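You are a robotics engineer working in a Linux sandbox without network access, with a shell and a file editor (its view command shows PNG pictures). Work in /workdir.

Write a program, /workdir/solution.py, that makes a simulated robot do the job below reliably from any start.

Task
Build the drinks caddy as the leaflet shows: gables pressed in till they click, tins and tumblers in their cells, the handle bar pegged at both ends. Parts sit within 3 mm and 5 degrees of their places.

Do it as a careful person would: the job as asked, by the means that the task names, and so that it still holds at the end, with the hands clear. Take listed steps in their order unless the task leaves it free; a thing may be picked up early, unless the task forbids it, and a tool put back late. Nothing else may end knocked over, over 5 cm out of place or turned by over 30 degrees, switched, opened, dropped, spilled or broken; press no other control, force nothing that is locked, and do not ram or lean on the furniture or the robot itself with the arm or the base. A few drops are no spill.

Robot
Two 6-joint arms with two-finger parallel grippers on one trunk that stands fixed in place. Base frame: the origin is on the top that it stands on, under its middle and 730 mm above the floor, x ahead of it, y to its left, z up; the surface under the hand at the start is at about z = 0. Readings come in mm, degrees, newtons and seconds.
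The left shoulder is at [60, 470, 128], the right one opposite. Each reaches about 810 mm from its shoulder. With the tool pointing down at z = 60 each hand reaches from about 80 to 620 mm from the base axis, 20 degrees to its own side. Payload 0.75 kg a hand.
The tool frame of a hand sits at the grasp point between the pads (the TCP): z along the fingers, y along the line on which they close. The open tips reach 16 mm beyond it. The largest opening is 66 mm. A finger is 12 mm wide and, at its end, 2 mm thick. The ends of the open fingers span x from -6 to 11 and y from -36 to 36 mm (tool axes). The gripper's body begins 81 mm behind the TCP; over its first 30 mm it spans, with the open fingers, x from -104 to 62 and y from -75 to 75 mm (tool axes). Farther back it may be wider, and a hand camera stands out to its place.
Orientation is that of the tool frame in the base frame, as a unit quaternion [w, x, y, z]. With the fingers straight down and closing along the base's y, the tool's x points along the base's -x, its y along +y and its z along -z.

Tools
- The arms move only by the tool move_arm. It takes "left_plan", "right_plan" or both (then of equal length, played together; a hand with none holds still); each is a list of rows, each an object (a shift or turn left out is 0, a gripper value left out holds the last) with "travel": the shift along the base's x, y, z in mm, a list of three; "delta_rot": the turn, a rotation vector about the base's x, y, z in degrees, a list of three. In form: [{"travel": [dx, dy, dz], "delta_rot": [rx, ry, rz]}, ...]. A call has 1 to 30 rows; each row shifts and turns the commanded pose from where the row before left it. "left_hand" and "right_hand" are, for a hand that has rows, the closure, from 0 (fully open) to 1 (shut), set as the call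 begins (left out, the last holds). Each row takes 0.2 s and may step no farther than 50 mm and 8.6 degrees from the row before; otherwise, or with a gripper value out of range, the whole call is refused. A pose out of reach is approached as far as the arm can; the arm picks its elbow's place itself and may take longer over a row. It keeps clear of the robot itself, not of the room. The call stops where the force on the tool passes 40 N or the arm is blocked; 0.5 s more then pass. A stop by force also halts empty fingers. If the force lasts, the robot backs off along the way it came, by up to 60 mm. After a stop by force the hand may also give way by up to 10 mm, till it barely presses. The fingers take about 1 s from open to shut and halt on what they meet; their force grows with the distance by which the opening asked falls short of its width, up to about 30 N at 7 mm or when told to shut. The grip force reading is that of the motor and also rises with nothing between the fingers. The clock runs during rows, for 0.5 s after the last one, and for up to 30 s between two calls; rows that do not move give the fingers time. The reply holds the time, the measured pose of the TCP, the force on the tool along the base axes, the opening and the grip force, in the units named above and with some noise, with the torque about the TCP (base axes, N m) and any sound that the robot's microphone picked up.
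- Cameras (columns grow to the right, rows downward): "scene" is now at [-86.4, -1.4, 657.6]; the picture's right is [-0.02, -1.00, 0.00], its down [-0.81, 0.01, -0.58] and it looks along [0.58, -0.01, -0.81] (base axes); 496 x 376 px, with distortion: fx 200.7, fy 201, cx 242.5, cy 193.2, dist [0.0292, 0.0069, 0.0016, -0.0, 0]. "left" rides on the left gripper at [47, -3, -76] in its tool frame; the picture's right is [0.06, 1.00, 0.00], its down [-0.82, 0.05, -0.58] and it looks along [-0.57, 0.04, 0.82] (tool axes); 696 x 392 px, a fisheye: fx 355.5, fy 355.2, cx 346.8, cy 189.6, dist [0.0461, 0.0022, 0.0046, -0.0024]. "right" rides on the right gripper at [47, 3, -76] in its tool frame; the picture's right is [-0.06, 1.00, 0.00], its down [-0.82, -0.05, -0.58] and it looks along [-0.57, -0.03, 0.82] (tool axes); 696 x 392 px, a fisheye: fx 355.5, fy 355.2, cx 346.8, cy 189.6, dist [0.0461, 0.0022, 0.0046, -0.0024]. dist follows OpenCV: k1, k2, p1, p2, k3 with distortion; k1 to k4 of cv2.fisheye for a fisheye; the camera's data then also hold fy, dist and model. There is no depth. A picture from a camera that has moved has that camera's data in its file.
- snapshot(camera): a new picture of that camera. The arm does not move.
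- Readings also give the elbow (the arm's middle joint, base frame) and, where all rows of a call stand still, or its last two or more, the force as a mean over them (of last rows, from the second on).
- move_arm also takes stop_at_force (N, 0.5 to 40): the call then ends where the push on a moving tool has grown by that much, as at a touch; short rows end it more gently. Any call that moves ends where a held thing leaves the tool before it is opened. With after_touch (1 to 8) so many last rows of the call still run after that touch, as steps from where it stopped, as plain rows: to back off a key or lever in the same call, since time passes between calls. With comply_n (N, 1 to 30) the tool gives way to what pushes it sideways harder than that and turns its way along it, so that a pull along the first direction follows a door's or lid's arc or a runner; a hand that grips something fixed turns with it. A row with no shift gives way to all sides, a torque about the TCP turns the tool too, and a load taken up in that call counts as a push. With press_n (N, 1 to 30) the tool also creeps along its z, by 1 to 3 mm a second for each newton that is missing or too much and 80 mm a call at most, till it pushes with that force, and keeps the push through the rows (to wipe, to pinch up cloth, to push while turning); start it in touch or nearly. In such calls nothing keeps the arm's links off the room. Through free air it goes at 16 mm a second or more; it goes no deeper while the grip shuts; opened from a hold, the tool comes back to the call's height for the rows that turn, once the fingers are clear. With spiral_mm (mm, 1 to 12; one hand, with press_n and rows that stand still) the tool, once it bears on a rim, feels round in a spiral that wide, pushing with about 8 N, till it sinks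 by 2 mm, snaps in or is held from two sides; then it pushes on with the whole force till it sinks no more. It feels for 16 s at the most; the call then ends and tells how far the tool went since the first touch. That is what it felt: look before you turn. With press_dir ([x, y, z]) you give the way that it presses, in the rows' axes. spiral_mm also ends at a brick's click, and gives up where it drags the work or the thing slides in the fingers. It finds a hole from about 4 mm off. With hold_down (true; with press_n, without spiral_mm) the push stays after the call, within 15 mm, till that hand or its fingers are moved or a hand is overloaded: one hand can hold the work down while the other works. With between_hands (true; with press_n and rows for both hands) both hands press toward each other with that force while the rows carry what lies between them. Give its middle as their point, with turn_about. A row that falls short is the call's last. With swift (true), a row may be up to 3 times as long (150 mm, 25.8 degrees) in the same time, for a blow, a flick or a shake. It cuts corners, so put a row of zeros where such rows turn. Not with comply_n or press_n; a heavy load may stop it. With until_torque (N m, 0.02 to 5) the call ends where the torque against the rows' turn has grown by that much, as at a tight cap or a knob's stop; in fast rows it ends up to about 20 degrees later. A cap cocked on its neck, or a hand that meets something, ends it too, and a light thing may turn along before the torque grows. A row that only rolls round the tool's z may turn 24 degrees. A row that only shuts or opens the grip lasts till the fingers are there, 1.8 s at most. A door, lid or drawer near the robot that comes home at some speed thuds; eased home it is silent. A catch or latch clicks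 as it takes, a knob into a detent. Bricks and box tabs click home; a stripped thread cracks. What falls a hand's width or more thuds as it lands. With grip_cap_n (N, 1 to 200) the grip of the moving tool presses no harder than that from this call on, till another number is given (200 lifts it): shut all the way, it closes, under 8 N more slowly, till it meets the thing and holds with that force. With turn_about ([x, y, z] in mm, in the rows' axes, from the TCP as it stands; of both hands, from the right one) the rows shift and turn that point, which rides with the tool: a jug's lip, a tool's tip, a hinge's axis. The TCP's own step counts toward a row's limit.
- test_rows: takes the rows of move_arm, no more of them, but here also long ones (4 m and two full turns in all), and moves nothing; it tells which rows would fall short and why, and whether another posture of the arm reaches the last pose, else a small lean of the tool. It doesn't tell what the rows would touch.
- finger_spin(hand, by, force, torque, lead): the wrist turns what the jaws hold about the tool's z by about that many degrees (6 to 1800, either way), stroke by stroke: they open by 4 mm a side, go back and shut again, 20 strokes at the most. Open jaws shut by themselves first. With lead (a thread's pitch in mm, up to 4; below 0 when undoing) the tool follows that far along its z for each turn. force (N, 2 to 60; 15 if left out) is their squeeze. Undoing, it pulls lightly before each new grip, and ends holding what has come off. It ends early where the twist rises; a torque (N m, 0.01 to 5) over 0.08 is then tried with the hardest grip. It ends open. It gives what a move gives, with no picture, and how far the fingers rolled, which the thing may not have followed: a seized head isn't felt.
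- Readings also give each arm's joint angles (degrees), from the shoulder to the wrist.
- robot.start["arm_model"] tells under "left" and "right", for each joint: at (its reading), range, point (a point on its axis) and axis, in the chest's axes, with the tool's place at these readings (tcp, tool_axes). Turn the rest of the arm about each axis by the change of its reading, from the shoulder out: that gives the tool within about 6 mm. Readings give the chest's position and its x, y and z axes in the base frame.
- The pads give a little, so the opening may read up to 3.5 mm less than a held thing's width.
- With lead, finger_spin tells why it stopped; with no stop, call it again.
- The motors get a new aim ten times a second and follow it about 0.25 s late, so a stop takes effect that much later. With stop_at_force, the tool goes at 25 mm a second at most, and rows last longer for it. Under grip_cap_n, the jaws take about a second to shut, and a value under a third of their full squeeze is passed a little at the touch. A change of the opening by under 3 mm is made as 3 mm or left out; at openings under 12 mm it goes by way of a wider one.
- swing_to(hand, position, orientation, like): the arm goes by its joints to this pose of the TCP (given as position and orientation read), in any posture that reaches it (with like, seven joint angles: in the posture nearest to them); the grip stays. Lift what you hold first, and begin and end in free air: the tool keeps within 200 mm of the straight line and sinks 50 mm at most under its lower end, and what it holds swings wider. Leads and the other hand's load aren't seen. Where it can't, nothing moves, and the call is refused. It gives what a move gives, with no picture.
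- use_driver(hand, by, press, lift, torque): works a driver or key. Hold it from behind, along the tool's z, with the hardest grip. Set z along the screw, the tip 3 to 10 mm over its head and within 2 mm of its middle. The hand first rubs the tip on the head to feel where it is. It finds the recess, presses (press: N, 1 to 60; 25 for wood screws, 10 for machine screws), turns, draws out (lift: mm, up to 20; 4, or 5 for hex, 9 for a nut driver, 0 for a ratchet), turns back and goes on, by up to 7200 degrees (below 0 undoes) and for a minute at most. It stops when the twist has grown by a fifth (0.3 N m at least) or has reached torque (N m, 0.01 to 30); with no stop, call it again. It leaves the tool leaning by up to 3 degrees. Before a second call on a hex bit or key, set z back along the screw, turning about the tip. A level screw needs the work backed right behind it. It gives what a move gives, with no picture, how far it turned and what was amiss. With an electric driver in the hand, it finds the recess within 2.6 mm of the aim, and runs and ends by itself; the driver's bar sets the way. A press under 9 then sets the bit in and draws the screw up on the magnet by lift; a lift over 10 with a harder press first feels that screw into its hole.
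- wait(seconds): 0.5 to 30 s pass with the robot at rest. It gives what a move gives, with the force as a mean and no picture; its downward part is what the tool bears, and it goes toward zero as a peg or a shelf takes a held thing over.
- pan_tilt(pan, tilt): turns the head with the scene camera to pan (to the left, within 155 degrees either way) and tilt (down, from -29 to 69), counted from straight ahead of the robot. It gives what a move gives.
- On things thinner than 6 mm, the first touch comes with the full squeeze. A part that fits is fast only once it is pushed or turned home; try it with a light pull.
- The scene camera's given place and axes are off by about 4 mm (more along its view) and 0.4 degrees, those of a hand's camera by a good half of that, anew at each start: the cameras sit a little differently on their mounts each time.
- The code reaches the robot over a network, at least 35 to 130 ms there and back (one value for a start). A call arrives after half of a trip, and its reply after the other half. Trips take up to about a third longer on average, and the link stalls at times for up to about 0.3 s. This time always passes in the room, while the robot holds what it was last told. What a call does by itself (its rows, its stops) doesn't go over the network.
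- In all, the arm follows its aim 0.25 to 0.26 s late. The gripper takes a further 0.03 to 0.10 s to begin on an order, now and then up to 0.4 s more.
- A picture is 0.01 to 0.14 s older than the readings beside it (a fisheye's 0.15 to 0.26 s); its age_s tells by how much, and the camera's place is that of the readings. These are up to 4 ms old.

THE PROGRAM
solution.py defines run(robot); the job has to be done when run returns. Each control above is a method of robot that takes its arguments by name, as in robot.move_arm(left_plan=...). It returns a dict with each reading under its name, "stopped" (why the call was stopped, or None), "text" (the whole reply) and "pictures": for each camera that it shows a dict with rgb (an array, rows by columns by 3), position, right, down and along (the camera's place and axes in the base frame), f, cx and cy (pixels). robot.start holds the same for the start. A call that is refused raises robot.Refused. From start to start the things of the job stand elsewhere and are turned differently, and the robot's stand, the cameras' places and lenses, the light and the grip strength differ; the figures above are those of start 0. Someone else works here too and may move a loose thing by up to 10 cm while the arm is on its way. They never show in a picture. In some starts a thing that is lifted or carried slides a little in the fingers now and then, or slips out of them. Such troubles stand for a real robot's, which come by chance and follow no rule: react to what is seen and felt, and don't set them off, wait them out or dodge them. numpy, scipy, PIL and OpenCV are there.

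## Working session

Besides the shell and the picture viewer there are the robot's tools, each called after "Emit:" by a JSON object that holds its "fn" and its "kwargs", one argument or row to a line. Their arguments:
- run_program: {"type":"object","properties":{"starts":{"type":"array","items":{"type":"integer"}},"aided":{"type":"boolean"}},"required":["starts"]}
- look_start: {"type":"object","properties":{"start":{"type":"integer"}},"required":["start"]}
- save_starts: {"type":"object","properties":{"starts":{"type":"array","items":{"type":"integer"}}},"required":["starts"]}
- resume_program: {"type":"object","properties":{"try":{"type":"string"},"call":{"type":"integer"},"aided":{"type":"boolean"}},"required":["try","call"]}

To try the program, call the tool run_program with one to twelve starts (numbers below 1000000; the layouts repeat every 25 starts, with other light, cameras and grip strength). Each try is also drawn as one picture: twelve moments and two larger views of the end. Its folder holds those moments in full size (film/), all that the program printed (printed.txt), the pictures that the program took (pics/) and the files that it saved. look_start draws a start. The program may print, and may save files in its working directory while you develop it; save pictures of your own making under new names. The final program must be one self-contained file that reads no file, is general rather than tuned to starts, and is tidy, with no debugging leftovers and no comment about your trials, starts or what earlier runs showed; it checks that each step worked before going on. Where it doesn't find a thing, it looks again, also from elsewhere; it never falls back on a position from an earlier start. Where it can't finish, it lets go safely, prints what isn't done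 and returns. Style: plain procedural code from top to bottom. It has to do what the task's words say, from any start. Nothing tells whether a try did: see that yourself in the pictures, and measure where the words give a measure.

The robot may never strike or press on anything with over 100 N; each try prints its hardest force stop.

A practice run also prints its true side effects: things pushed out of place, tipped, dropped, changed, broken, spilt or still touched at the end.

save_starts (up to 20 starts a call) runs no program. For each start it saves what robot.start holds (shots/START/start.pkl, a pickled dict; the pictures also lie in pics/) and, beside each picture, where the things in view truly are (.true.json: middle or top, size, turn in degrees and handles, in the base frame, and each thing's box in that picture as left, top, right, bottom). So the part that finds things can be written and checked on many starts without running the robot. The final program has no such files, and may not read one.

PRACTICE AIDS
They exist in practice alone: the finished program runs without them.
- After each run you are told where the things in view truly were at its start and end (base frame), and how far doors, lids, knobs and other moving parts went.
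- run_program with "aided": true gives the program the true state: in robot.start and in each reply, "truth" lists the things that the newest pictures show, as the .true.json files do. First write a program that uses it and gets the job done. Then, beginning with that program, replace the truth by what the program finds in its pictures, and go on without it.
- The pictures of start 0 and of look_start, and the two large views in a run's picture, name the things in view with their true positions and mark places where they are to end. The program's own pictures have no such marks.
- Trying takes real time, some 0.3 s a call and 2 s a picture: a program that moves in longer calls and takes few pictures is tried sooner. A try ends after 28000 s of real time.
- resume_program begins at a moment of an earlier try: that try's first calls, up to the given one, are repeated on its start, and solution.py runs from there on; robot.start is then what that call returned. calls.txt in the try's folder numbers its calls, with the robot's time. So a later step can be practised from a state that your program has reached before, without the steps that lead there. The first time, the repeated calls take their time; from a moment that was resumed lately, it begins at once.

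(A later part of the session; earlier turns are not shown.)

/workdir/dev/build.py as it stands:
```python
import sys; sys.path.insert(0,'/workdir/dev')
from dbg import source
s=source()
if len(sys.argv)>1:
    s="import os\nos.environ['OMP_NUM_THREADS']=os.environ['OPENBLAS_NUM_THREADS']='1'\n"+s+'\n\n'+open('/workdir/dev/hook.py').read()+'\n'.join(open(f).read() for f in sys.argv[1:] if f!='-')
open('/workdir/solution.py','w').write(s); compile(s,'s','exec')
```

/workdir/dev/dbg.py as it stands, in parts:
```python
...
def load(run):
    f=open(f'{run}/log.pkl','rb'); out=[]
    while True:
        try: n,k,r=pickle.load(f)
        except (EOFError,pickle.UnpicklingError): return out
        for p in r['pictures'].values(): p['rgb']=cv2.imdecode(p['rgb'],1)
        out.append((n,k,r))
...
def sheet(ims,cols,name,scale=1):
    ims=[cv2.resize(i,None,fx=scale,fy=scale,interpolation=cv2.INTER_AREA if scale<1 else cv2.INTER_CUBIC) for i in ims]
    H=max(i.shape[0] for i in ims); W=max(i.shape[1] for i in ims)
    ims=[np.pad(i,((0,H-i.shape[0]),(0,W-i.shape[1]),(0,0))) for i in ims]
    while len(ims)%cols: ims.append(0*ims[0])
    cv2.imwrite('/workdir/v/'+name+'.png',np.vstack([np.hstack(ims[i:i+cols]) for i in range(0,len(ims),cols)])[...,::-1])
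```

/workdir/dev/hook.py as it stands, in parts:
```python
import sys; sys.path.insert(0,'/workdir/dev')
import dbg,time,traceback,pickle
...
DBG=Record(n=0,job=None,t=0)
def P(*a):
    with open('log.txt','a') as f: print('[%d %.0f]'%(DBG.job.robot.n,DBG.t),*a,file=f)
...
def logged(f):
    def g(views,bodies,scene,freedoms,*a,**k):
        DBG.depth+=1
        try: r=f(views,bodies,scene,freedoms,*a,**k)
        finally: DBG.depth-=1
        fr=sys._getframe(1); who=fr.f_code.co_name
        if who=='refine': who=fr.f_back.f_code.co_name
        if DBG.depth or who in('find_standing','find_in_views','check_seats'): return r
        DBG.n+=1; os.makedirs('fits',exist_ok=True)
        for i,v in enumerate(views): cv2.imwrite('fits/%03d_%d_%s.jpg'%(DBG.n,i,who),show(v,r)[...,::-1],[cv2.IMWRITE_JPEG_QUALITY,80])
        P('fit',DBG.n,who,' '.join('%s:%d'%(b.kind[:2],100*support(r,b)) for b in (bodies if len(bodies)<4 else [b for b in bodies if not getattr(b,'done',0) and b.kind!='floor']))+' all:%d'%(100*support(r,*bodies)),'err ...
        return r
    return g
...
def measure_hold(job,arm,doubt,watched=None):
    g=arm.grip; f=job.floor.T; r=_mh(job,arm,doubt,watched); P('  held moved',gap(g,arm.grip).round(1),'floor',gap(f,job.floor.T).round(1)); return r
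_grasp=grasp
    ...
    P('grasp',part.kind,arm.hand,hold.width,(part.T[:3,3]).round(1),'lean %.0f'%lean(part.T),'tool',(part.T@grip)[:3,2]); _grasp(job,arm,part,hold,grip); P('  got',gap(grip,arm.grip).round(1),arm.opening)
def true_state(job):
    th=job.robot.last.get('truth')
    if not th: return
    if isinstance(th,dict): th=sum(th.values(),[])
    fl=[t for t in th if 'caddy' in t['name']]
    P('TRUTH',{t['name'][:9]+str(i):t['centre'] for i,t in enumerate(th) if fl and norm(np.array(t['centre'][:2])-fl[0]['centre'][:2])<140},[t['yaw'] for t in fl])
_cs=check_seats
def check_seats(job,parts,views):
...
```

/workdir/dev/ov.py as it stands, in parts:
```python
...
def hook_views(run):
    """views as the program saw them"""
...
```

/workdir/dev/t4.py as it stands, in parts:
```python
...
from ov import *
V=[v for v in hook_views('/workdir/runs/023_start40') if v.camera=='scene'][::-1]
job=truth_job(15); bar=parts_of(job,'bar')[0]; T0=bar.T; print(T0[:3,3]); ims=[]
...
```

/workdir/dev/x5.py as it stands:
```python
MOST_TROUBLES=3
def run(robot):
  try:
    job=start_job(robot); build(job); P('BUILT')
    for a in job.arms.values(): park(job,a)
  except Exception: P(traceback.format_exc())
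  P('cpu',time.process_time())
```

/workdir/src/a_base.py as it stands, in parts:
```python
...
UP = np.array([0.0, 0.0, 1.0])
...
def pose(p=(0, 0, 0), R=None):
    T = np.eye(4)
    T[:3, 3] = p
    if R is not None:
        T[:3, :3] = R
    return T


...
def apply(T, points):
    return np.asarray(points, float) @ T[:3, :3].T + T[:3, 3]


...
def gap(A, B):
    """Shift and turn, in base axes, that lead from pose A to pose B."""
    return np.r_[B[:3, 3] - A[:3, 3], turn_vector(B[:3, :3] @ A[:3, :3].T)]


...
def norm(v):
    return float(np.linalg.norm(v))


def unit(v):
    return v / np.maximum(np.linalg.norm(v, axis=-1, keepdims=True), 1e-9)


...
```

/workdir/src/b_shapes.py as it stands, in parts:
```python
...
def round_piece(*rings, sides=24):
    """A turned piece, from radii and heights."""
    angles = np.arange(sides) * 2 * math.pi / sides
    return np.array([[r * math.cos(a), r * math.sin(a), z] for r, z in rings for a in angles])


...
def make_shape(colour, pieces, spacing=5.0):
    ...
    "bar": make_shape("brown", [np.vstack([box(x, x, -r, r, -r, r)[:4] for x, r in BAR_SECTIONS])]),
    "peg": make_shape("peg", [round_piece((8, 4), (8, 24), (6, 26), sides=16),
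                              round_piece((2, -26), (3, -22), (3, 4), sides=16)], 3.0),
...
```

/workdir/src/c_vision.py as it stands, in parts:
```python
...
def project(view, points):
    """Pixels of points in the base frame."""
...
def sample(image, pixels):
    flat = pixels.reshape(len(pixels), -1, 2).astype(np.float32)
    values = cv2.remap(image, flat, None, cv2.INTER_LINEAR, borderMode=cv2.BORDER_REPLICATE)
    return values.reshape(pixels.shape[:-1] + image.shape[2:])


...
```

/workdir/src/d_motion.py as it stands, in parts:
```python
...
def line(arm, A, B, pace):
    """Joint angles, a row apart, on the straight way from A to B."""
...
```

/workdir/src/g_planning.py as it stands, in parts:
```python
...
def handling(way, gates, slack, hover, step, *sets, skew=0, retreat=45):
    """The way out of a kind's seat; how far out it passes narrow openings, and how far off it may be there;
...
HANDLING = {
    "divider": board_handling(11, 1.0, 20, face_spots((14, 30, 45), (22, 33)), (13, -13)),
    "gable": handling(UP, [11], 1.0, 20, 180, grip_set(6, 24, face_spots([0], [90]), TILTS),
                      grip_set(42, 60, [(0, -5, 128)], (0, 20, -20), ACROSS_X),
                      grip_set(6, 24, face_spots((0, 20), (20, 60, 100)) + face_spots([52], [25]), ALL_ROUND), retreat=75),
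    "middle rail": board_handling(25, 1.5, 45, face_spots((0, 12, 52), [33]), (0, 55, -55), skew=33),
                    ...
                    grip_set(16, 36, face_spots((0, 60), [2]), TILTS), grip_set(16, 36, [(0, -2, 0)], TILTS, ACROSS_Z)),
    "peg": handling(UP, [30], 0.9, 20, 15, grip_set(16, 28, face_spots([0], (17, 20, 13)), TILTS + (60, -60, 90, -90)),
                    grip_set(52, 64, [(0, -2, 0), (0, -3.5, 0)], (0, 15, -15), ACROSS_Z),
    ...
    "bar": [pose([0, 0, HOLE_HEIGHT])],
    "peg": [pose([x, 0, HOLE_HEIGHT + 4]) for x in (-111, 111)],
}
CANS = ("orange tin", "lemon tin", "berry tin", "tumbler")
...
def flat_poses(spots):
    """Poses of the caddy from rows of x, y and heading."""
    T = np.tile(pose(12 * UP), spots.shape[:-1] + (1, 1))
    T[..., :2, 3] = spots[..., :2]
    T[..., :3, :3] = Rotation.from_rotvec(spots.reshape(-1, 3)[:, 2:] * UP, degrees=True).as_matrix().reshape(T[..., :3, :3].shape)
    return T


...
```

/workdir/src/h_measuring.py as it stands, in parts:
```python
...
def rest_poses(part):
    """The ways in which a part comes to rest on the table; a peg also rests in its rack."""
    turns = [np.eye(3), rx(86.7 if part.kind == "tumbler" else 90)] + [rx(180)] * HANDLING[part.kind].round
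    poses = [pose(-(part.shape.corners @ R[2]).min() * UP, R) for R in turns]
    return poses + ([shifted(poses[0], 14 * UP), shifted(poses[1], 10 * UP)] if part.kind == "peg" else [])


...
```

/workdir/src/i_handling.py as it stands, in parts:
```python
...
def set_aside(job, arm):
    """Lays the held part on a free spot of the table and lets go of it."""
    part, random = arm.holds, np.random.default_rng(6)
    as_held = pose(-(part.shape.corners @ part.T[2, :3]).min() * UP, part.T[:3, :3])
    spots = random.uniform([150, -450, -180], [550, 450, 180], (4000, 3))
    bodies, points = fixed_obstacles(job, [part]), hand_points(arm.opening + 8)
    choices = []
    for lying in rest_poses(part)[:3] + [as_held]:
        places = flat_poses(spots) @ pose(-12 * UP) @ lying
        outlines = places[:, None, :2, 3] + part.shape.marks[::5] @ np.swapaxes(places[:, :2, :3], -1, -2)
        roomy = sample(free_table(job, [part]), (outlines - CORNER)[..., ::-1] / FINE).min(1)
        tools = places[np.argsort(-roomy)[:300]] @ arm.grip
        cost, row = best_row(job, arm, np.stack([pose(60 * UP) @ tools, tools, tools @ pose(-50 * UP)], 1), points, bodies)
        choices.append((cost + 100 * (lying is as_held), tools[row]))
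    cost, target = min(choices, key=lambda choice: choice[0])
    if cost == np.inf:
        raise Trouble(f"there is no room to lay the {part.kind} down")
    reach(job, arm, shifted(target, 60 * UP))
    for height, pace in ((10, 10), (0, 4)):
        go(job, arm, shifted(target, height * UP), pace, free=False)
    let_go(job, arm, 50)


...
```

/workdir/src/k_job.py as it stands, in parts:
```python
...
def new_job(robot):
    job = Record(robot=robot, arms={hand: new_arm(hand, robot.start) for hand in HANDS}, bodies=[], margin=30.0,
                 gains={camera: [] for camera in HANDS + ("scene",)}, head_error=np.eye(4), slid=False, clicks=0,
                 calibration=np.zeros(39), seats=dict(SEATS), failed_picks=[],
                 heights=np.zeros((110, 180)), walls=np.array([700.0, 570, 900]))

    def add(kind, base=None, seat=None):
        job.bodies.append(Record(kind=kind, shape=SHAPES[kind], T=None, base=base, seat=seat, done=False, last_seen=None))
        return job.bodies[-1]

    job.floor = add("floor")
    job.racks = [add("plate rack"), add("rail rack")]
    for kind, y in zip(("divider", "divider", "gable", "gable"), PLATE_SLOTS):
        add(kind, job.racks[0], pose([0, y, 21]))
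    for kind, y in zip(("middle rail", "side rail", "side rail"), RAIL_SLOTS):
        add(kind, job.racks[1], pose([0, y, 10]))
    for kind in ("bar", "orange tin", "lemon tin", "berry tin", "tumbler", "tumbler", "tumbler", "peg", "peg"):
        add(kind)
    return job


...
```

```bash
cd /workdir && ./lg 030 "====" 130 | grep -v -E "checkpoint|^ " | cut -c1-150
```

```text
[0 0] ==== peg
[3 1108] fit 1 confirm pe:51 all:51 err 0.6 firm 0.28
[5 1110] fit 2 confirm pe:52 all:52 err 1.8 firm 0.32
[5 1110] grasp peg left 16 [280.1 -200.1 40.9] lean 4 tool [-0.03 -0.66 -0.75]
[10 1118] got [-0.7 0.7 0.3 -0.2 -0.2 0 ] 14.0
[15 1130] fit 3 measure_hold pe:37 all:72 err 1.1 firm 0.13
[15 1130] held moved [4.1 0 -2.5 -0.1 3 -0 ] floor [-0.3 -0.8 -0.4 -0 -0 -0.1]
[16 1134] at 46 [0.1 -0.9 45 0 -0.1 0 ] [-5.8 6.4 -2.4]
[17 1135] at 38 [0.3 0.1 38 0 -0.1 -0 ] [1.9 0.2 5.2]
[19 1135] fit 4 measure_hold pe:38 all:74 err 0.9 firm 0.15
[19 1135] held moved [-0.1 -0.3 0 0.2 0.3 0.1] floor [0.1 -0.1 -0 -0.1 -0 -0 ]
[20 1140] at 34.5 [0.1 0.2 32.2 -0.2 0.2 0.1] [2.5 -2.1 3.6]
[21 1141] at 32 [0.2 0.1 32.2 -0.1 0 0 ] [1.9 -2.4 1.1]
[22 1142] at 24 [0.2 0.4 23.9 -0 0 0.2] [2.2 -0.6 4.2]
[23 1145] at -1.5 [1.5 2.1 3.4 0.1 -0.8 0.6] [4.4 0.7 13.6]
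[25 1145] fit 5 measure_hold pe:26 all:76 err 1.2 firm 0.03
[25 1145] held moved [-0.7 0 -0 -0 -0.8 -0 ] floor [-0.3 -0.1 -0.4 0.1 0 -0.1]
[26 1150] at 5 [1.1 -0.4 4.3 -0 -0.1 -0 ] [-7.4 5.6 -2.8]
[27 1151] at -1.5 [1.8 0.5 3.5 0.1 -0.8 0.5] [3.3 1 12 ]
[28 1154] bear [-0 -0 -5] [2.2 0.9 3.5 0.2 -1 0.6] [-0.1 1.8 11.1]
[29 1156] bear [-0 -0 -10] [2.5 1.2 2.8 0.1 -1.1 0.9] [-3.1 4 13 ]
[30 1159] bear [0 0 0] [3.2 1.6 3.2 -0 -1.3 1 ] [-6.2 6.3 2.8]
[32 1159] fit 6 measure_hold pe:20 all:74 err 1.1 firm 0.03
[32 1159] held moved [-2.1 0.1 -2.8 0.4 0.6 -0 ] floor [0 -0.1 0.1 0.1 -0 -0 ]
[33 1164] at 5 [3 0.7 5.7 -0.1 -0.6 0.1] [-3.5 1.6 -1.8]
[34 1166] at -1.5 [3.1 1.4 5.5 0.2 -0.9 0.1] [3 0.9 14.3]
[35 1169] bear [-0 -0 -5] [3.5 1.7 5.2 0.2 -1.1 0.2] [1.2 2.5 13 ]
[36 1171] bear [-0 -0 -10] [3.5 1.7 5 0.1 -1.1 0.5] [-0.3 1.4 16.8]
[37 1174] bear [0 0 0] [3.7 1.6 5 -0 -1.1 0.6] [-2.2 3.8 5.8]
[39 1174] fit 7 measure_hold pe:20 all:74 err 1.0 firm 0.01
[39 1174] held moved [0.7 -0 -0.2 0.1 -0.4 -0 ] floor [0.1 0 -0.3 0.1 -0 -0 ]
[40 1178] at 5 [2.1 1.3 5.4 0 -0.4 0.3] [-2.7 0.2 -3.2]
[41 1180] at -1.5 [2.4 1.7 5.3 0.3 -0.6 0.3] [3.4 2.4 16 ]
[42 1183] bear [-0 -0 -5] [2.5 1.7 5.2 0.3 -0.7 0.4] [-1.4 3.3 11.4]
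[43 1185] bear [-0 -0 -10] [2.6 1.7 5 0.1 -0.7 0.6] [0.1 2.7 16.9]
[44 1188] bear [0 0 0] [2.8 1.7 5 0 -0.8 0.7] [-5.2 4.5 3.8]
[46 1188] fit 8 measure_hold pe:24 all:71 err 1.0 firm 0.03
[46 1188] held moved [-0.2 0.1 -0.4 0.2 -0.2 -0 ] floor [0 0.1 -0.1 -0 0 -0 ]
[47 1193] at 5 [3.5 0.8 5.3 -0.2 -0.5 0.3] [2.2 -3.1 2 ]
[48 1196] at 50 [1.6 0.5 50.1 -0 0.1 0.2] [-1 0.2 -5.7]
[48 1196] TROUBLE peg the peg does not go home ['set_in', 'bring_home']
[48 1196] ==== peg
[48 1196] handover from left
[54 1214] fit 9 measure_offer pe:45 all:45 err 0.7 firm 0.19
[57 1216] fit 10 measure_offer pe:46 all:46 err 1.2 firm 0.26
[58 1218] grasp peg right 6 [408.6 97.5 164.4] lean 111 tool [0.15 0.99 0.06]
[63 1225] got [-1 0 -0.6 0 0 0 ] 4.5
[65 1230] handover from right
[69 1238] fit 11 measure_offer pe:46 all:46 err 0.7 firm 0.10
[72 1241] fit 12 measure_offer pe:22 all:22 err 0.4 firm 0.06
[72 1241] TROUBLE peg the peg does not show in the fingers ['hand_over', 'hand_over']
[72 1241] ==== peg
[72 1241] handover from right
[77 1254] fit 13 measure_offer pe:20 all:20 err 0.2 firm 0.09
[77 1254] TROUBLE peg the peg does not show in the fingers ['hand_over', 'hand_over']
[83 1276] ==== peg
[85 1285] fit 14 confirm pe:60 all:60 err 0.9 firm 0.40
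[87 1288] fit 15 confirm pe:59 all:59 err 1.0 firm 0.32
[87 1288] grasp peg right 6 [479.6 -358.9 29.7] lean 179 tool [0.11 0.49 -0.86]
[92 1296] got [-0.2 -0.2 0 0 -0 0 ] 4.5
[93 1299] handover from right
[98 1314] fit 16 measure_offer pe:43 all:43 err 0.8 firm 0.12
[101 1317] fit 17 measure_offer pe:23 all:23 err 0.3 firm 0.10
[101 1317] TROUBLE peg the peg does not show in the fingers ['hand_over', 'hand_over']
[101 1317] Traceback (most recent call last):
<run_path>.Trouble: the peg does not show in the fingers

[101 1317] cpu 34.471977416
```

```bash
cd /workdir && cat > dev/fz.py <<'E'
"""crops of fit overlays round the marks of the named colour: fz.py RUN n.view:x,y ..."""
import sys,glob,cv2,numpy as np
sys.path.insert(0,'/workdir/dev'); from dbg import sheet
run=glob.glob('/workdir/runs/'+sys.argv[1]+'*')[0]; ims=[]; S=150; sc=1.0
for n in sys.argv[2:]:
    if n[0]=='s': sc=float(n[1:]); continue
    if n[0]=='w': S=int(n[1:]); continue
    for f in sorted(glob.glob(run+'/fits/%03d_*.jpg'%int(n.split('.')[0]))):
        if '.' in n and f.split('/')[-1].split('_')[1]!=n.split('.')[1]: continue
        im=cv2.imread(f)[...,::-1].copy()
        try: x,y=np.load(f[:-4]+'.npy').astype(int)
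        except Exception: x,y=696,392
        x=int(np.clip(x,S,im.shape[1]-S)); y=int(np.clip(y,S,im.shape[0]-S))
        im=im[y-S:y+S,x-S:x+S].copy(); cv2.putText(im,f.split('/')[-1][:5],(5,20),0,0.7,(255,255,0),2); ims.append(im)
sheet(ims,min(4,len(ims)),'fs',sc)
E
python - <<'E'
s=open('/workdir/dev/hook.py').read()
s=s.replace("""        P('fit',DBG.n""","""        for i,v in enumerate(views):
            u=project(v,apply(bodies[-1].T,bodies[-1].shape.marks).mean(0)); np.save('fits/%03d_%d_%s.npy'%(DBG.n,i,who),2*(np.array(v.rgb.shape[1::-1])-u if v.fisheye else u))
        P('fit',DBG.n""")
open('/workdir/dev/hook.py','w').write(s)
E
python dev/fz.py 030 2 3 4 5 8 12 w180 s0.9
```

```text
(no output)
```

View /workdir/v/fs.png

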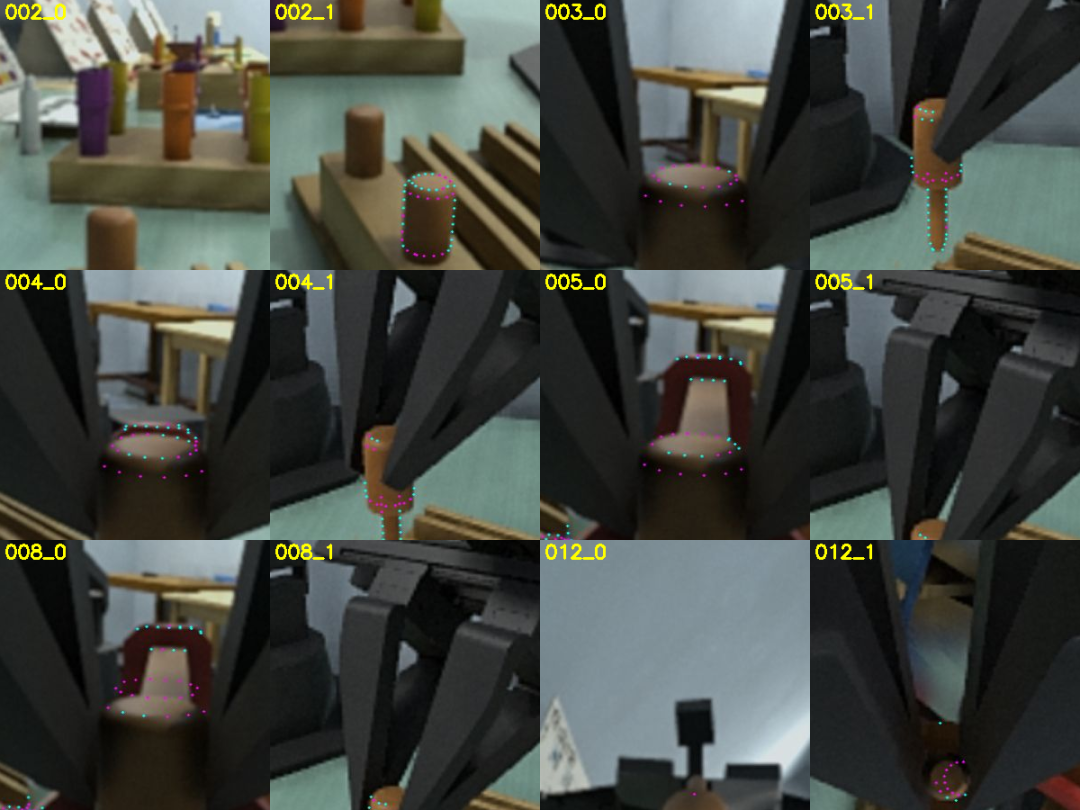

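```bash
cd /workdir && export OMP_NUM_THREADS=1 OPENBLAS_NUM_THREADS=1 && cat > dev/t6.py <<'E'
import sys; sys.path.insert(0,'/workdir/dev')
from ov import *
V=hook_views('/workdir/runs/030_start40'); ims=[]
def rect(v,T):
    w=unit(np.cross(T[:3,2],v.T[:3,3]-T[:3,3]))
    a,b=np.meshgrid(np.arange(-14,14,.1),np.arange(36,-36,-.1))
    im=(1.3*sample(v.rgb,project(v,T[:3,3]+a[...,None]*w+b[...,None]*T[:3,2]))).clip(0,255).astype(np.uint8)
    for z in range(-34,35,2): cv2.line(im,(0,360-z*10),(8+12*(z%10==0),360-z*10),(255,255,0))
    for x in (-8,-3,3,8): im[::12,140+x*10]=255
    cv2.putText(im,'%d %.0f'%(v.call,90-math.degrees(math.acos(unit(v.T[:3,3]-T[:3,3])@T[:3,2]))),(100,20),0,.7,(255,255,0),2)
    return im
for call in (14,19,25,46,53):
  for i,v in enumerate(V):
    if v.call==call:
        T=[T for k,T in V[i+1+(call in(14,53))].k['bodies'] if k=='peg'][1] if call in (14,) else [T for k,T in v.k['bodies'] if k=='peg'][1]
        ims.append(rect(v,T))
sheet(ims,5,'z',0.9)
E
python dev/t6.py; grep -n "peg" start0/pics/000_scene.json | head -3; python - <<'E'
import json
for t in json.load(open('/workdir/shots/15/pics/000_scene.true.json'))['things']:
    if 'peg' in t['name']: print(t)
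print(json.load(open('/workdir/shots/15/pics/000_scene.true.json')).keys())
E
```

```text
{'name': 'handle peg', 'centre': [278.0, -199.0, 40.0], 'size': [16.0, 16.0, 52.0], 'yaw': 106.0, 'tilt': 0, 'foot_top_z': [14.0, 66.0], 'box': [306, 200, 313, 209]}
{'name': 'handle peg', 'centre': [295.0, -257.0, 40.0], 'size': [16.0, 16.0, 52.0], 'yaw': 106.0, 'tilt': 0, 'foot_top_z': [14.0, 66.0], 'box': [326, 195, 333, 204]}
dict_keys(['time_s', 'things'])
```

View /workdir/v/z.png

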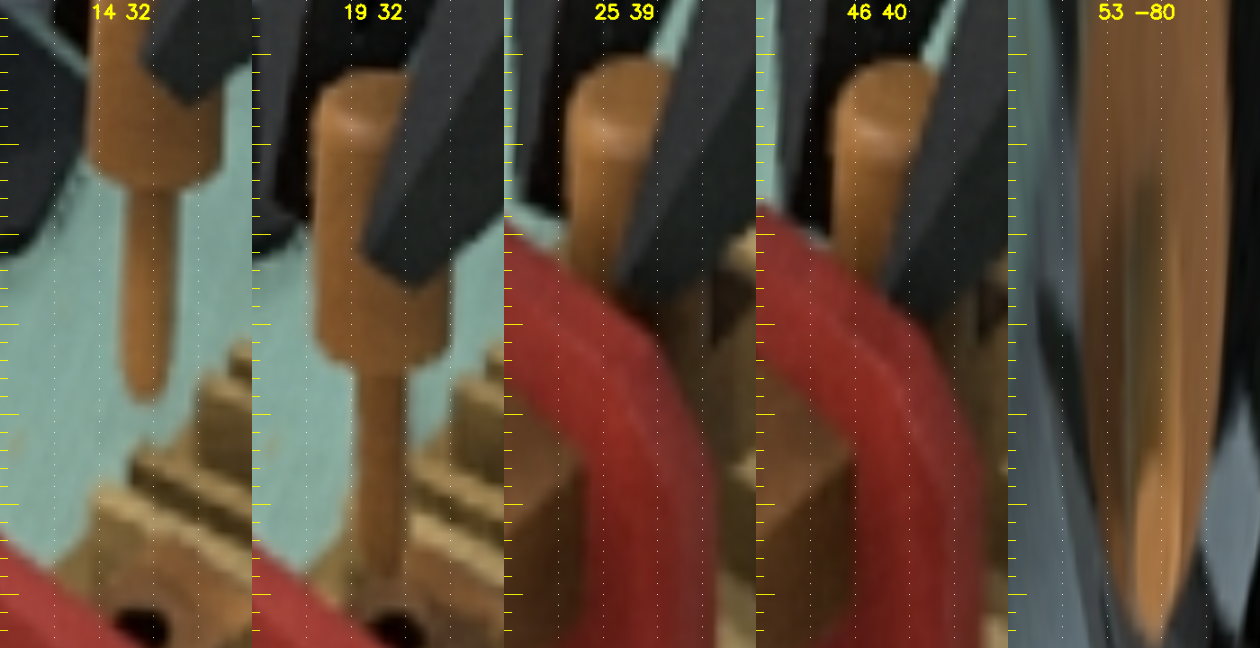

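```bash
cd /workdir && python - <<'E'
import sys; sys.path.insert(0,'/workdir/dev'); from ed import *
cut('b','    "peg": make_shape(','    "orange tin"','''    "peg": make_shape("peg", [round_piece((8, 0), (8, 23), (7.8, 24), (7.2, 25), (6.2, 25.7), (5, 26), sides=16),
                              round_piece((1.5, -26), (2.6, -23), (3, -19), (3, 0), sides=16)], 2.0),
''')
sub('g','HOLE_HEIGHT + 4]','HOLE_HEIGHT + 8]')
sub('g','"peg": handling(UP, [30]','"peg": handling(UP, [26]')
sub('i','''    for lying in rest_poses(part)[:3] + [as_held]:
        places = flat_poses(spots) @ pose(-12 * UP) @ lying
''','''    for lying in (rest_poses(part)[part.kind not in (*CANS, "bar")], as_held):
        places = flat_poses(spots) @ pose(-12 * UP) @ lying @ random.choice(HANDLING[part.kind].turns, len(spots))
''')
E
python dev/build.py dev/x5.py
```

```text
(no output)
```

Emit:
{"fn": "resume_program", "kwargs": {
  "try": "029_start40",
  "call": 567
}}

```text
start 40: the program ran to its end; ended at 1342 s after 121 calls; force stops 0; side effects: none; picture: runs/031_start40/film.png
truly, at the start (base frame, mm): caddy floor middle [224.0, 25.0, 6.0], turned -4.0 degrees; divider middle [252.0, 248.0, 41.0], turned -110.0 degrees; side rail middle [152.0, -266.0, 35.0], turned -74.0 degrees; handle peg middle [278.0, -199.0, 40.0], turned 106.0 degrees; divider middle [237.0, 205.0, 41.0], turned -110.0 degrees; side rail middle [195.0, -254.0, 35.0], turned -74.0 degrees; handle peg middle [295.0, -257.0, 40.0], turned 106.0 degrees; middle rail middle [239.0, -241.0, 35.0], turned -74.0 degrees; handle bar middle [485.0, 25.0, 8.0], turned -86.0 degrees; orange powder tin middle [496.0, 292.0, 44.0], turned 3.0 degrees; steel tumbler middle [408.0, -73.0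, 42.0], turned -168.0 degrees; lemon powder tin middle [404.0, 159.0, 44.0], turned 118.0 degrees; steel tumbler middle [435.0, -210.0, 42.0], turned -94.0 degrees; berry powder tin middle [453.0, 408.0, 44.0], turned -135.0 degrees; steel tumbler middle [567.0, -328.0, 42.0], turned -70.0 degrees; gable middle [283.0, 332.0, 89.0], turned -110.0 degrees
truly, at the end (base frame, mm): caddy floor middle [214.0, 31.0, 6.0], turned 61.0 degrees; divider middle [229.0, 60.0, 32.0], turned 61.0 degrees; side rail middle [155.0, 62.0, 37.0], turned -119.0 degrees; handle peg middle [469.0, 466.0, 8.0], turned -21.0 degrees; divider middle [197.0, 1.0, 32.0], turned -119.0 degrees; side rail middle [271.0, -1.0, 37.0], turned -119.0 degrees; handle peg middle [293.0, -255.0, 40.0], turned 106.0 degrees; middle rail middle [214.0, 31.0, 37.0], turned -119.0 degrees; handle bar middle [217.0, 37.0, 140.0], turned -119.0 degrees; orange powder tin middle [153.0, -13.0, 56.0], turned -47.0 degrees; steel tumbler middle [211.0, -44.0, 54.0], turned -158.0 degrees; lemon powder tin middle [185.0, 47.0, 56.0], turned 99.0 degrees; steel tumbler middle [243.0, 15.0, 54.0], turned -63.0 degrees; berry powder tin middle [214.0, 104.0, 56.0], turned -161.0 degrees; steel tumbler middle [273.0, 72.0, 54.0], turned 43.0 degrees; gable middle [261.0, 118.0, 80.0], turned -119.0 degrees
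Trying again: a pose is out of the left arm's reach.
Trying again: the peg does not go home.
Trying again: the peg does not go home.
```

```bash
cd /workdir && ./lg 031 "====" 130 | grep -v -E "checkpoint|^ " | cut -c1-150
```

```text
[0 0] ==== peg
[3 1108] fit 1 confirm pe:69 all:69 err 0.6 firm 0.57
[5 1111] fit 2 confirm pe:60 all:60 err 0.7 firm 0.47
[5 1111] grasp peg left 16 [279.1 -199.8 42 ] lean 4 tool [-0.32 -0.68 -0.66]
[7 1114] TROUBLE peg a pose is out of the left arm's reach ['take', 'grasp', 'grasp', 'go']
[7 1114] ==== peg
[9 1122] fit 3 confirm pe:67 all:67 err 0.6 firm 0.40
[11 1128] fit 4 confirm pe:68 all:68 err 0.9 firm 0.38
[11 1128] grasp peg left 16 [279.5 -199.7 40.6] lean 2 tool [-0.09 -0.73 -0.68]
[16 1136] got [0 -0 -0.5 -0 -0 0 ] 14.0
[21 1147] fit 5 measure_hold pe:76 all:86 err 1.2 firm 0.22
[21 1147] held moved [-1.5 -0.2 -3.3 0.6 2 0 ] floor [-0.1 -0.1 -0.2 0 0 0.1]
[22 1152] at 42 [0.5 -0.9 42 -0.1 -0.3 0.3] [0.6 -1.1 5.3]
[23 1153] at 34 [0.8 0.3 33.2 -0.1 -0.2 -0.1] [0.6 -0.6 3.2]
[25 1153] fit 6 measure_hold pe:71 all:85 err 1.1 firm 0.22
[25 1153] held moved [0.1 -0.1 0.2 -0.1 -0.1 0 ] floor [0.2 0 -0.1 0.1 -0 -0 ]
[26 1158] at 30.5 [0.1 -0.1 30.5 0.1 -0 0.1] [1.8 0 4 ]
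[27 1159] at 28 [-0.3 0.5 28.4 -0.2 0.2 -0.2] [1.5 -0.7 4.5]
[28 1160] at 20 [-1 0 19.2 -0.2 0.4 -0.3] [2.8 -0.6 4 ]
[29 1163] at -1.5 [-2.3 -0.4 4.1 -0.5 1.2 -0.1] [1.7 2.1 10.9]
[31 1163] fit 7 measure_hold pe:44 all:82 err 1.2 firm 0.02
[31 1163] held moved [0 0 0 -0 0.2 0 ] floor [0.1 -0.1 -0.5 0.1 0 -0.1]
[32 1167] at 5 [-1.6 -0.2 4.6 0.2 0.3 -0.3] [-6.4 5.3 -2 ]
[33 1169] at -1.5 [-2.7 -0.9 4.4 -0.2 1.1 -0.1] [2.9 1.8 13.7]
[34 1172] bear [-0 -0 -5] [-3.1 -0.8 4.4 -0.2 1.5 -0.1] [0.6 1.5 11 ]
[35 1174] bear [-0 -0 -10] [-3.3 -0.8 4.3 -0.2 1.9 0.1] [-0.8 5.2 16.4]
[36 1177] bear [0 0 0] [-3.6 -0.8 4.2 -0.3 2 -0.1] [-0.6 1.3 5.5]
[38 1177] fit 8 measure_hold pe:50 all:83 err 1.4 firm 0.02
[38 1177] held moved [1.2 -0.1 4.5 0.2 -7.1 -0.1] floor [-0.1 -0.3 -0 0.1 -0 -0.1]
[39 1183] at 5 [-0.4 0.5 5.2 0 0.2 -0.1] [-1 0.5 -6.2]
[40 1184] at -1.5 [-1.7 -0.3 1 -0.2 0.7 -0.3] [3.1 -0.6 8.6]
[42 1184] fit 9 measure_hold pe:46 all:84 err 1.1 firm 0.02
[42 1184] held moved [0.2 0.1 2.5 0.1 -1.9 -0 ] floor [0 1.2 0 -0 0.1 0.4]
[43 1189] at 5 [-1.3 1 1.2 0.8 0.2 -0.1] [0.1 -2.3 -9.4]
[44 1190] at -1.5 [-1 -0.1 0.6 0.1 0.3 -0.1] [7.5 -6.8 1.8]
[46 1190] fit 10 measure_hold pe:55 all:80 err 1.1 firm 0.04
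[46 1190] held moved [-1.7 0.1 -6.3 -0 3.7 0.1] floor [-0.6 1 -0 0 -0 0.4]
[47 1194] at 5 [0.3 -0.2 5.9 -0.2 0 -0.3] [6.6 -4.9 0.2]
[48 1196] at 46 [-0.4 0.7 45.8 -0 0.4 -0 ] [0.2 0.3 -5.9]
[48 1196] TROUBLE peg the peg does not go home ['set_in', 'bring_home']
[48 1196] ==== peg
[48 1196] handover from left
[53 1211] fit 11 measure_offer pe:38 all:38 err 0.6 firm 0.19
[56 1214] fit 12 measure_offer pe:64 all:64 err 0.8 firm 0.55
[57 1215] grasp peg right 6 [453.7 19.4 193.4] lean 81 tool [0.18 0.97 -0.19]
[62 1223] got [0.6 0 -0.5 0 0.1 0 ] 4.5
[64 1227] handover from right
[68 1232] fit 13 measure_offer pe:50 all:50 err 0.7 firm 0.43
[71 1234] fit 14 measure_offer pe:50 all:50 err 1.4 firm 0.38
[72 1236] grasp peg left 16 [455 26.1 197.7] lean 79 tool [0.15 -0.99 -0.02]
[77 1243] got [0.6 0 -0.8 0 -0.1 0 ] 14.0
[83 1258] fit 15 measure_hold pe:71 all:85 err 1.7 firm 0.14
[83 1258] held moved [0.2 -0.1 -2.5 0.3 -0.5 0.1] floor [0.1 -0 0.3 -0.1 0 0.4]
[84 1262] at 42 [0.3 0.6 43.3 -0.1 0.1 -0.1] [7.9 -4.7 1.5]
[85 1264] at 34 [-0 0.5 32.6 0.5 -0.2 -0.4] [-0.1 -0.1 4.4]
[87 1264] fit 16 measure_hold pe:68 all:83 err 1.1 firm 0.07
[87 1264] held moved [0.1 -0.1 0.2 -0.3 0.3 0.1] floor [0.1 -0 0.1 0 -0.1 -0 ]
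[88 1268] at 30.5 [0.6 -0.1 31 -0.2 -0.1 -0.1] [7.8 -4.7 0.9]
[89 1270] at 28 [-0.1 0.1 28.7 -0.3 0 -0.1] [0.7 0.7 4.2]
[90 1272] at 20 [0.1 -0.2 19.7 0.1 0 0.3] [2.7 -2.7 5.1]
[91 1274] at -1.5 [-0.4 -0.5 4.1 -0.1 0.7 0.4] [0.8 0 8.5]
[93 1274] fit 17 measure_hold pe:45 all:84 err 1.2 firm 0.02
[93 1274] held moved [0.1 0.1 0.2 0.1 0.1 0 ] floor [-0 0.2 -0.4 0.1 -0 -0 ]
[94 1278] at 5 [0.9 -0.2 4.1 0.2 -0.2 0.4] [-4 3.3 -2.5]
[95 1280] at -1.5 [-0.9 -0.6 3.9 -0.1 0.6 0.3] [2.1 1.4 8.1]
[96 1283] bear [-0 -0 -5] [-1.5 -1 3.9 0.1 0.9 0.8] [-0.6 1.2 10.2]
[97 1285] bear [-0 -0 -10] [-1.9 -0.8 3.8 0 1.1 0.7] [2.9 -0.1 15.9]
[98 1288] bear [0 0 0] [-2.2 -0.9 4 0.1 1.2 0.9] [-0.2 1.1 5.3]
[100 1288] fit 18 measure_hold pe:51 all:83 err 1.4 firm 0.02
[100 1288] held moved [0.1 -0 0 -0 0.3 0 ] floor [-0 -0.3 -0 0 0 -0.1]
[101 1292] at 5 [0.2 -0.1 4.2 0.2 0 0.5] [-7.2 4.5 -2.2]
[102 1294] at -1.5 [-1.7 -1 3.7 -0.2 0.9 0.6] [1.5 2.2 11 ]
[103 1296] bear [-0 -0 -5] [-2.2 -1 3.6 -0.2 1.2 0.6] [-0.4 2.4 12.3]
[104 1299] bear [-0 -0 -10] [-2.7 -1.2 3.5 -0 1.4 0.9] [-0.8 1.5 16.7]
[105 1302] bear [0 0 0] [-2.8 -1.1 3.8 0.1 1.5 1 ] [-6 3.8 2.6]
[107 1302] fit 19 measure_hold pe:48 all:82 err 1.4 firm 0.02
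[107 1302] held moved [0.9 0 4.6 0.1 -7.1 0 ] floor [-0 0.2 -0 -0 0 -0.1]
[108 1307] at 5 [-0.2 0.6 2.5 0.6 -0 0.5] [-2.7 2 -5.4]
[109 1309] at -1.5 [-1.8 -0.3 1 0.4 0.5 0.2] [-0.1 1.5 8.4]
[111 1309] fit 20 measure_hold pe:48 all:82 err 1.2 firm 0.07
[111 1309] held moved [0.1 -0 6.3 0.1 -6.8 -0 ] floor [-0.2 0.9 0.2 -0.1 0.1 0.4]
[112 1314] at 5 [-1.3 0.4 3.9 0.4 0.2 0.1] [-0.8 0.9 -5.2]
[113 1317] at 46 [-1 0.9 45.2 0.5 0.1 0.1] [-0.1 -0.1 -6.2]
[113 1317] TROUBLE peg the peg does not go home ['set_in', 'bring_home']
[119 1333] ==== peg
[121 1342] fit 21 confirm pe:22 all:22 err 1.3 firm 0.07
[121 1342] TROUBLE peg the peg is gone from its place ['take', 'confirm']
[121 1342] Traceback (most recent call last):
<run_path>.Trouble: the peg is gone from its place

[121 1342] cpu 50.302641323
```

```bash
cd /workdir && python dev/fz.py 031 5.1 6.1 7 15.1 16.1 17 w90 s1.75
```

```text
(no output)
```

View /workdir/v/fs.png

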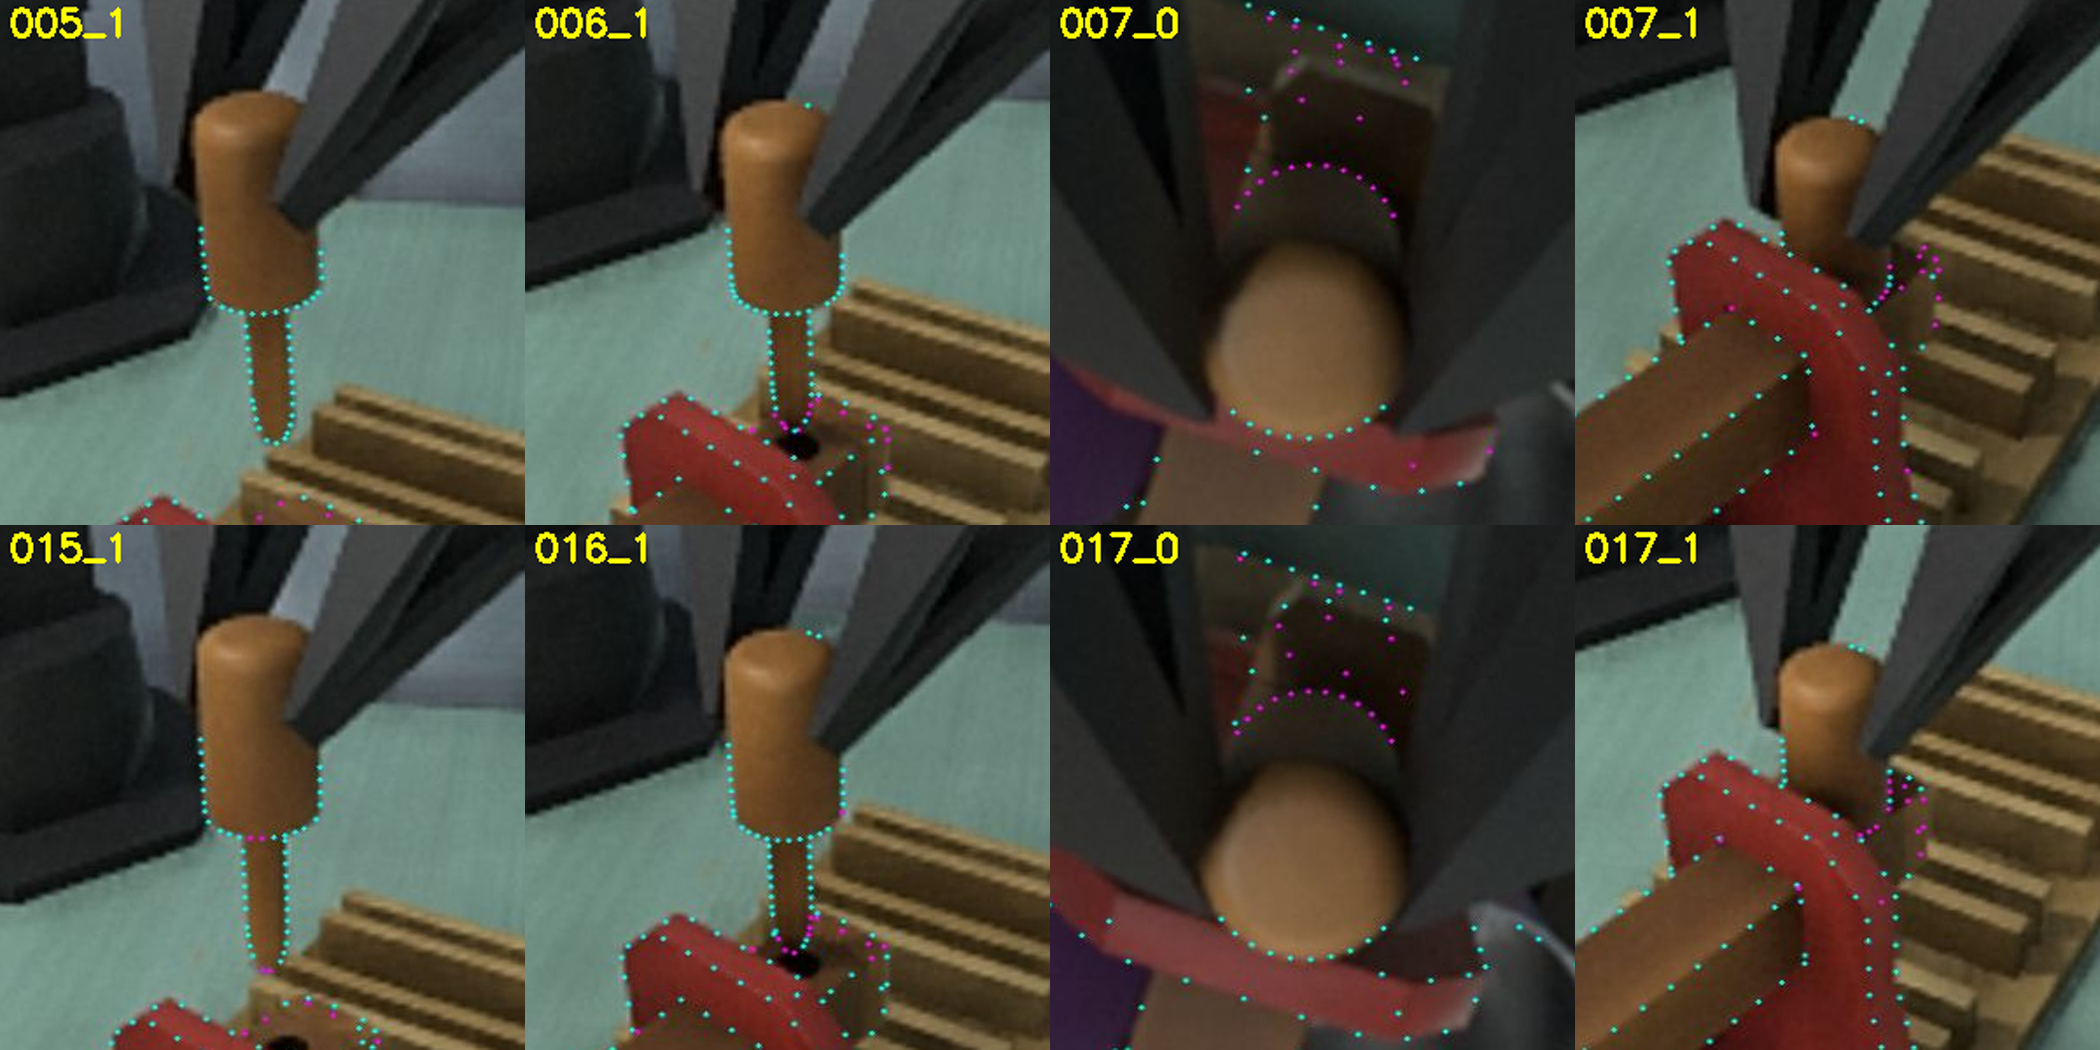

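```bash
cd /workdir && python - <<'E'
s=open('/workdir/dev/hook.py').read()
i=s.index('def true_state'); j=s.index('_cs=check_seats')
s=s[:i]+'''def true_state(job,part):
    th=job.robot.last.get('truth')
    if not th: return ''
    if isinstance(th,dict): th=th.get('things') or sum(th.values(),[])
    c=apply(part.T,(part.shape.low+part.shape.high)/2); t=min(th,key=lambda t:norm(c-t['centre']))
    return 'TRUE %s %s tilt %s believed %s'%(t['name'],t['centre'],t['tilt'],c.round(1))
'''+s[j:]
s=s.replace("'floor',gap(f,job.floor.T).round(1)); return r","'floor',gap(f,job.floor.T).round(1)[:3],true_state(job,arm.holds)); return r")
open('/workdir/dev/hook.py','w').write(s)
E
sed -i 's/^MOST_TROUBLES=3/MOST_TROUBLES=1/' dev/x5.py; python dev/build.py dev/x5.py
```

```text
(no output)
```

Emit:
{"fn": "resume_program", "kwargs": {
  "try": "029_start40",
  "call": 567,
  "aided": true
}}

```text
start 40: the program ran to its end; ended at 1196 s after 49 calls; force stops 0; side effects: caddy peg0 is still touched; picture: runs/032_start40/film.png
truly, at the start (base frame, mm): caddy floor middle [224.0, 25.0, 6.0], turned -4.0 degrees; divider middle [252.0, 248.0, 41.0], turned -110.0 degrees; side rail middle [152.0, -266.0, 35.0], turned -74.0 degrees; handle peg middle [278.0, -199.0, 40.0], turned 106.0 degrees; divider middle [237.0, 205.0, 41.0], turned -110.0 degrees; side rail middle [195.0, -254.0, 35.0], turned -74.0 degrees; handle peg middle [295.0, -257.0, 40.0], turned 106.0 degrees; middle rail middle [239.0, -241.0, 35.0], turned -74.0 degrees; handle bar middle [485.0, 25.0, 8.0], turned -86.0 degrees; orange powder tin middle [496.0, 292.0, 44.0], turned 3.0 degrees; steel tumbler middle [408.0, -73.0, 42.0], turned -168.0 degrees; lemon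 powder tin middle [404.0, 159.0, 44.0], turned 118.0 degrees; steel tumbler middle [435.0, -210.0, 42.0], turned -94.0 degrees; berry powder tin middle [453.0, 408.0, 44.0], turned -135.0 degrees; steel tumbler middle [567.0, -328.0, 42.0], turned -70.0 degrees; gable middle [283.0, 332.0, 89.0], turned -110.0 degrees
truly, at the end (base frame, mm): caddy floor middle [215.0, 27.0, 6.0], turned 60.0 degrees; divider middle [231.0, 56.0, 32.0], turned 60.0 degrees; side rail middle [157.0, 61.0, 37.0], turned -120.0 degrees; handle peg middle [273.0, 128.0, 190.0], turned 104.0 degrees; divider middle [198.0, -1.0, 32.0], turned -120.0 degrees; side rail middle [271.0, -6.0, 37.0], turned -120.0 degrees; handle peg middle [292.0, -247.0, 40.0], turned 108.0 degrees; middle rail middle [215.0, 27.0, 37.0], turned -120.0 degrees; handle bar middle [217.0, 31.0, 140.0], turned -121.0 degrees; orange powder tin middle [152.0, -15.0, 56.0], turned -48.0 degrees; steel tumbler middle [209.0, -47.0, 54.0], turned -160.0 degrees; lemon powder tin middle [187.0, 44.0, 56.0], turned 97.0 degrees; steel tumbler middle [243.0, 11.0, 54.0], turned -64.0 degrees; berry powder tin middle [217.0, 100.0, 56.0], turned -163.0 degrees; steel tumbler middle [275.0, 67.0, 54.0], turned 41.0 degrees; gable middle [265.0, 113.0, 80.0], turned -120.0 degrees
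Trying again: a pose is out of the left arm's reach.
```

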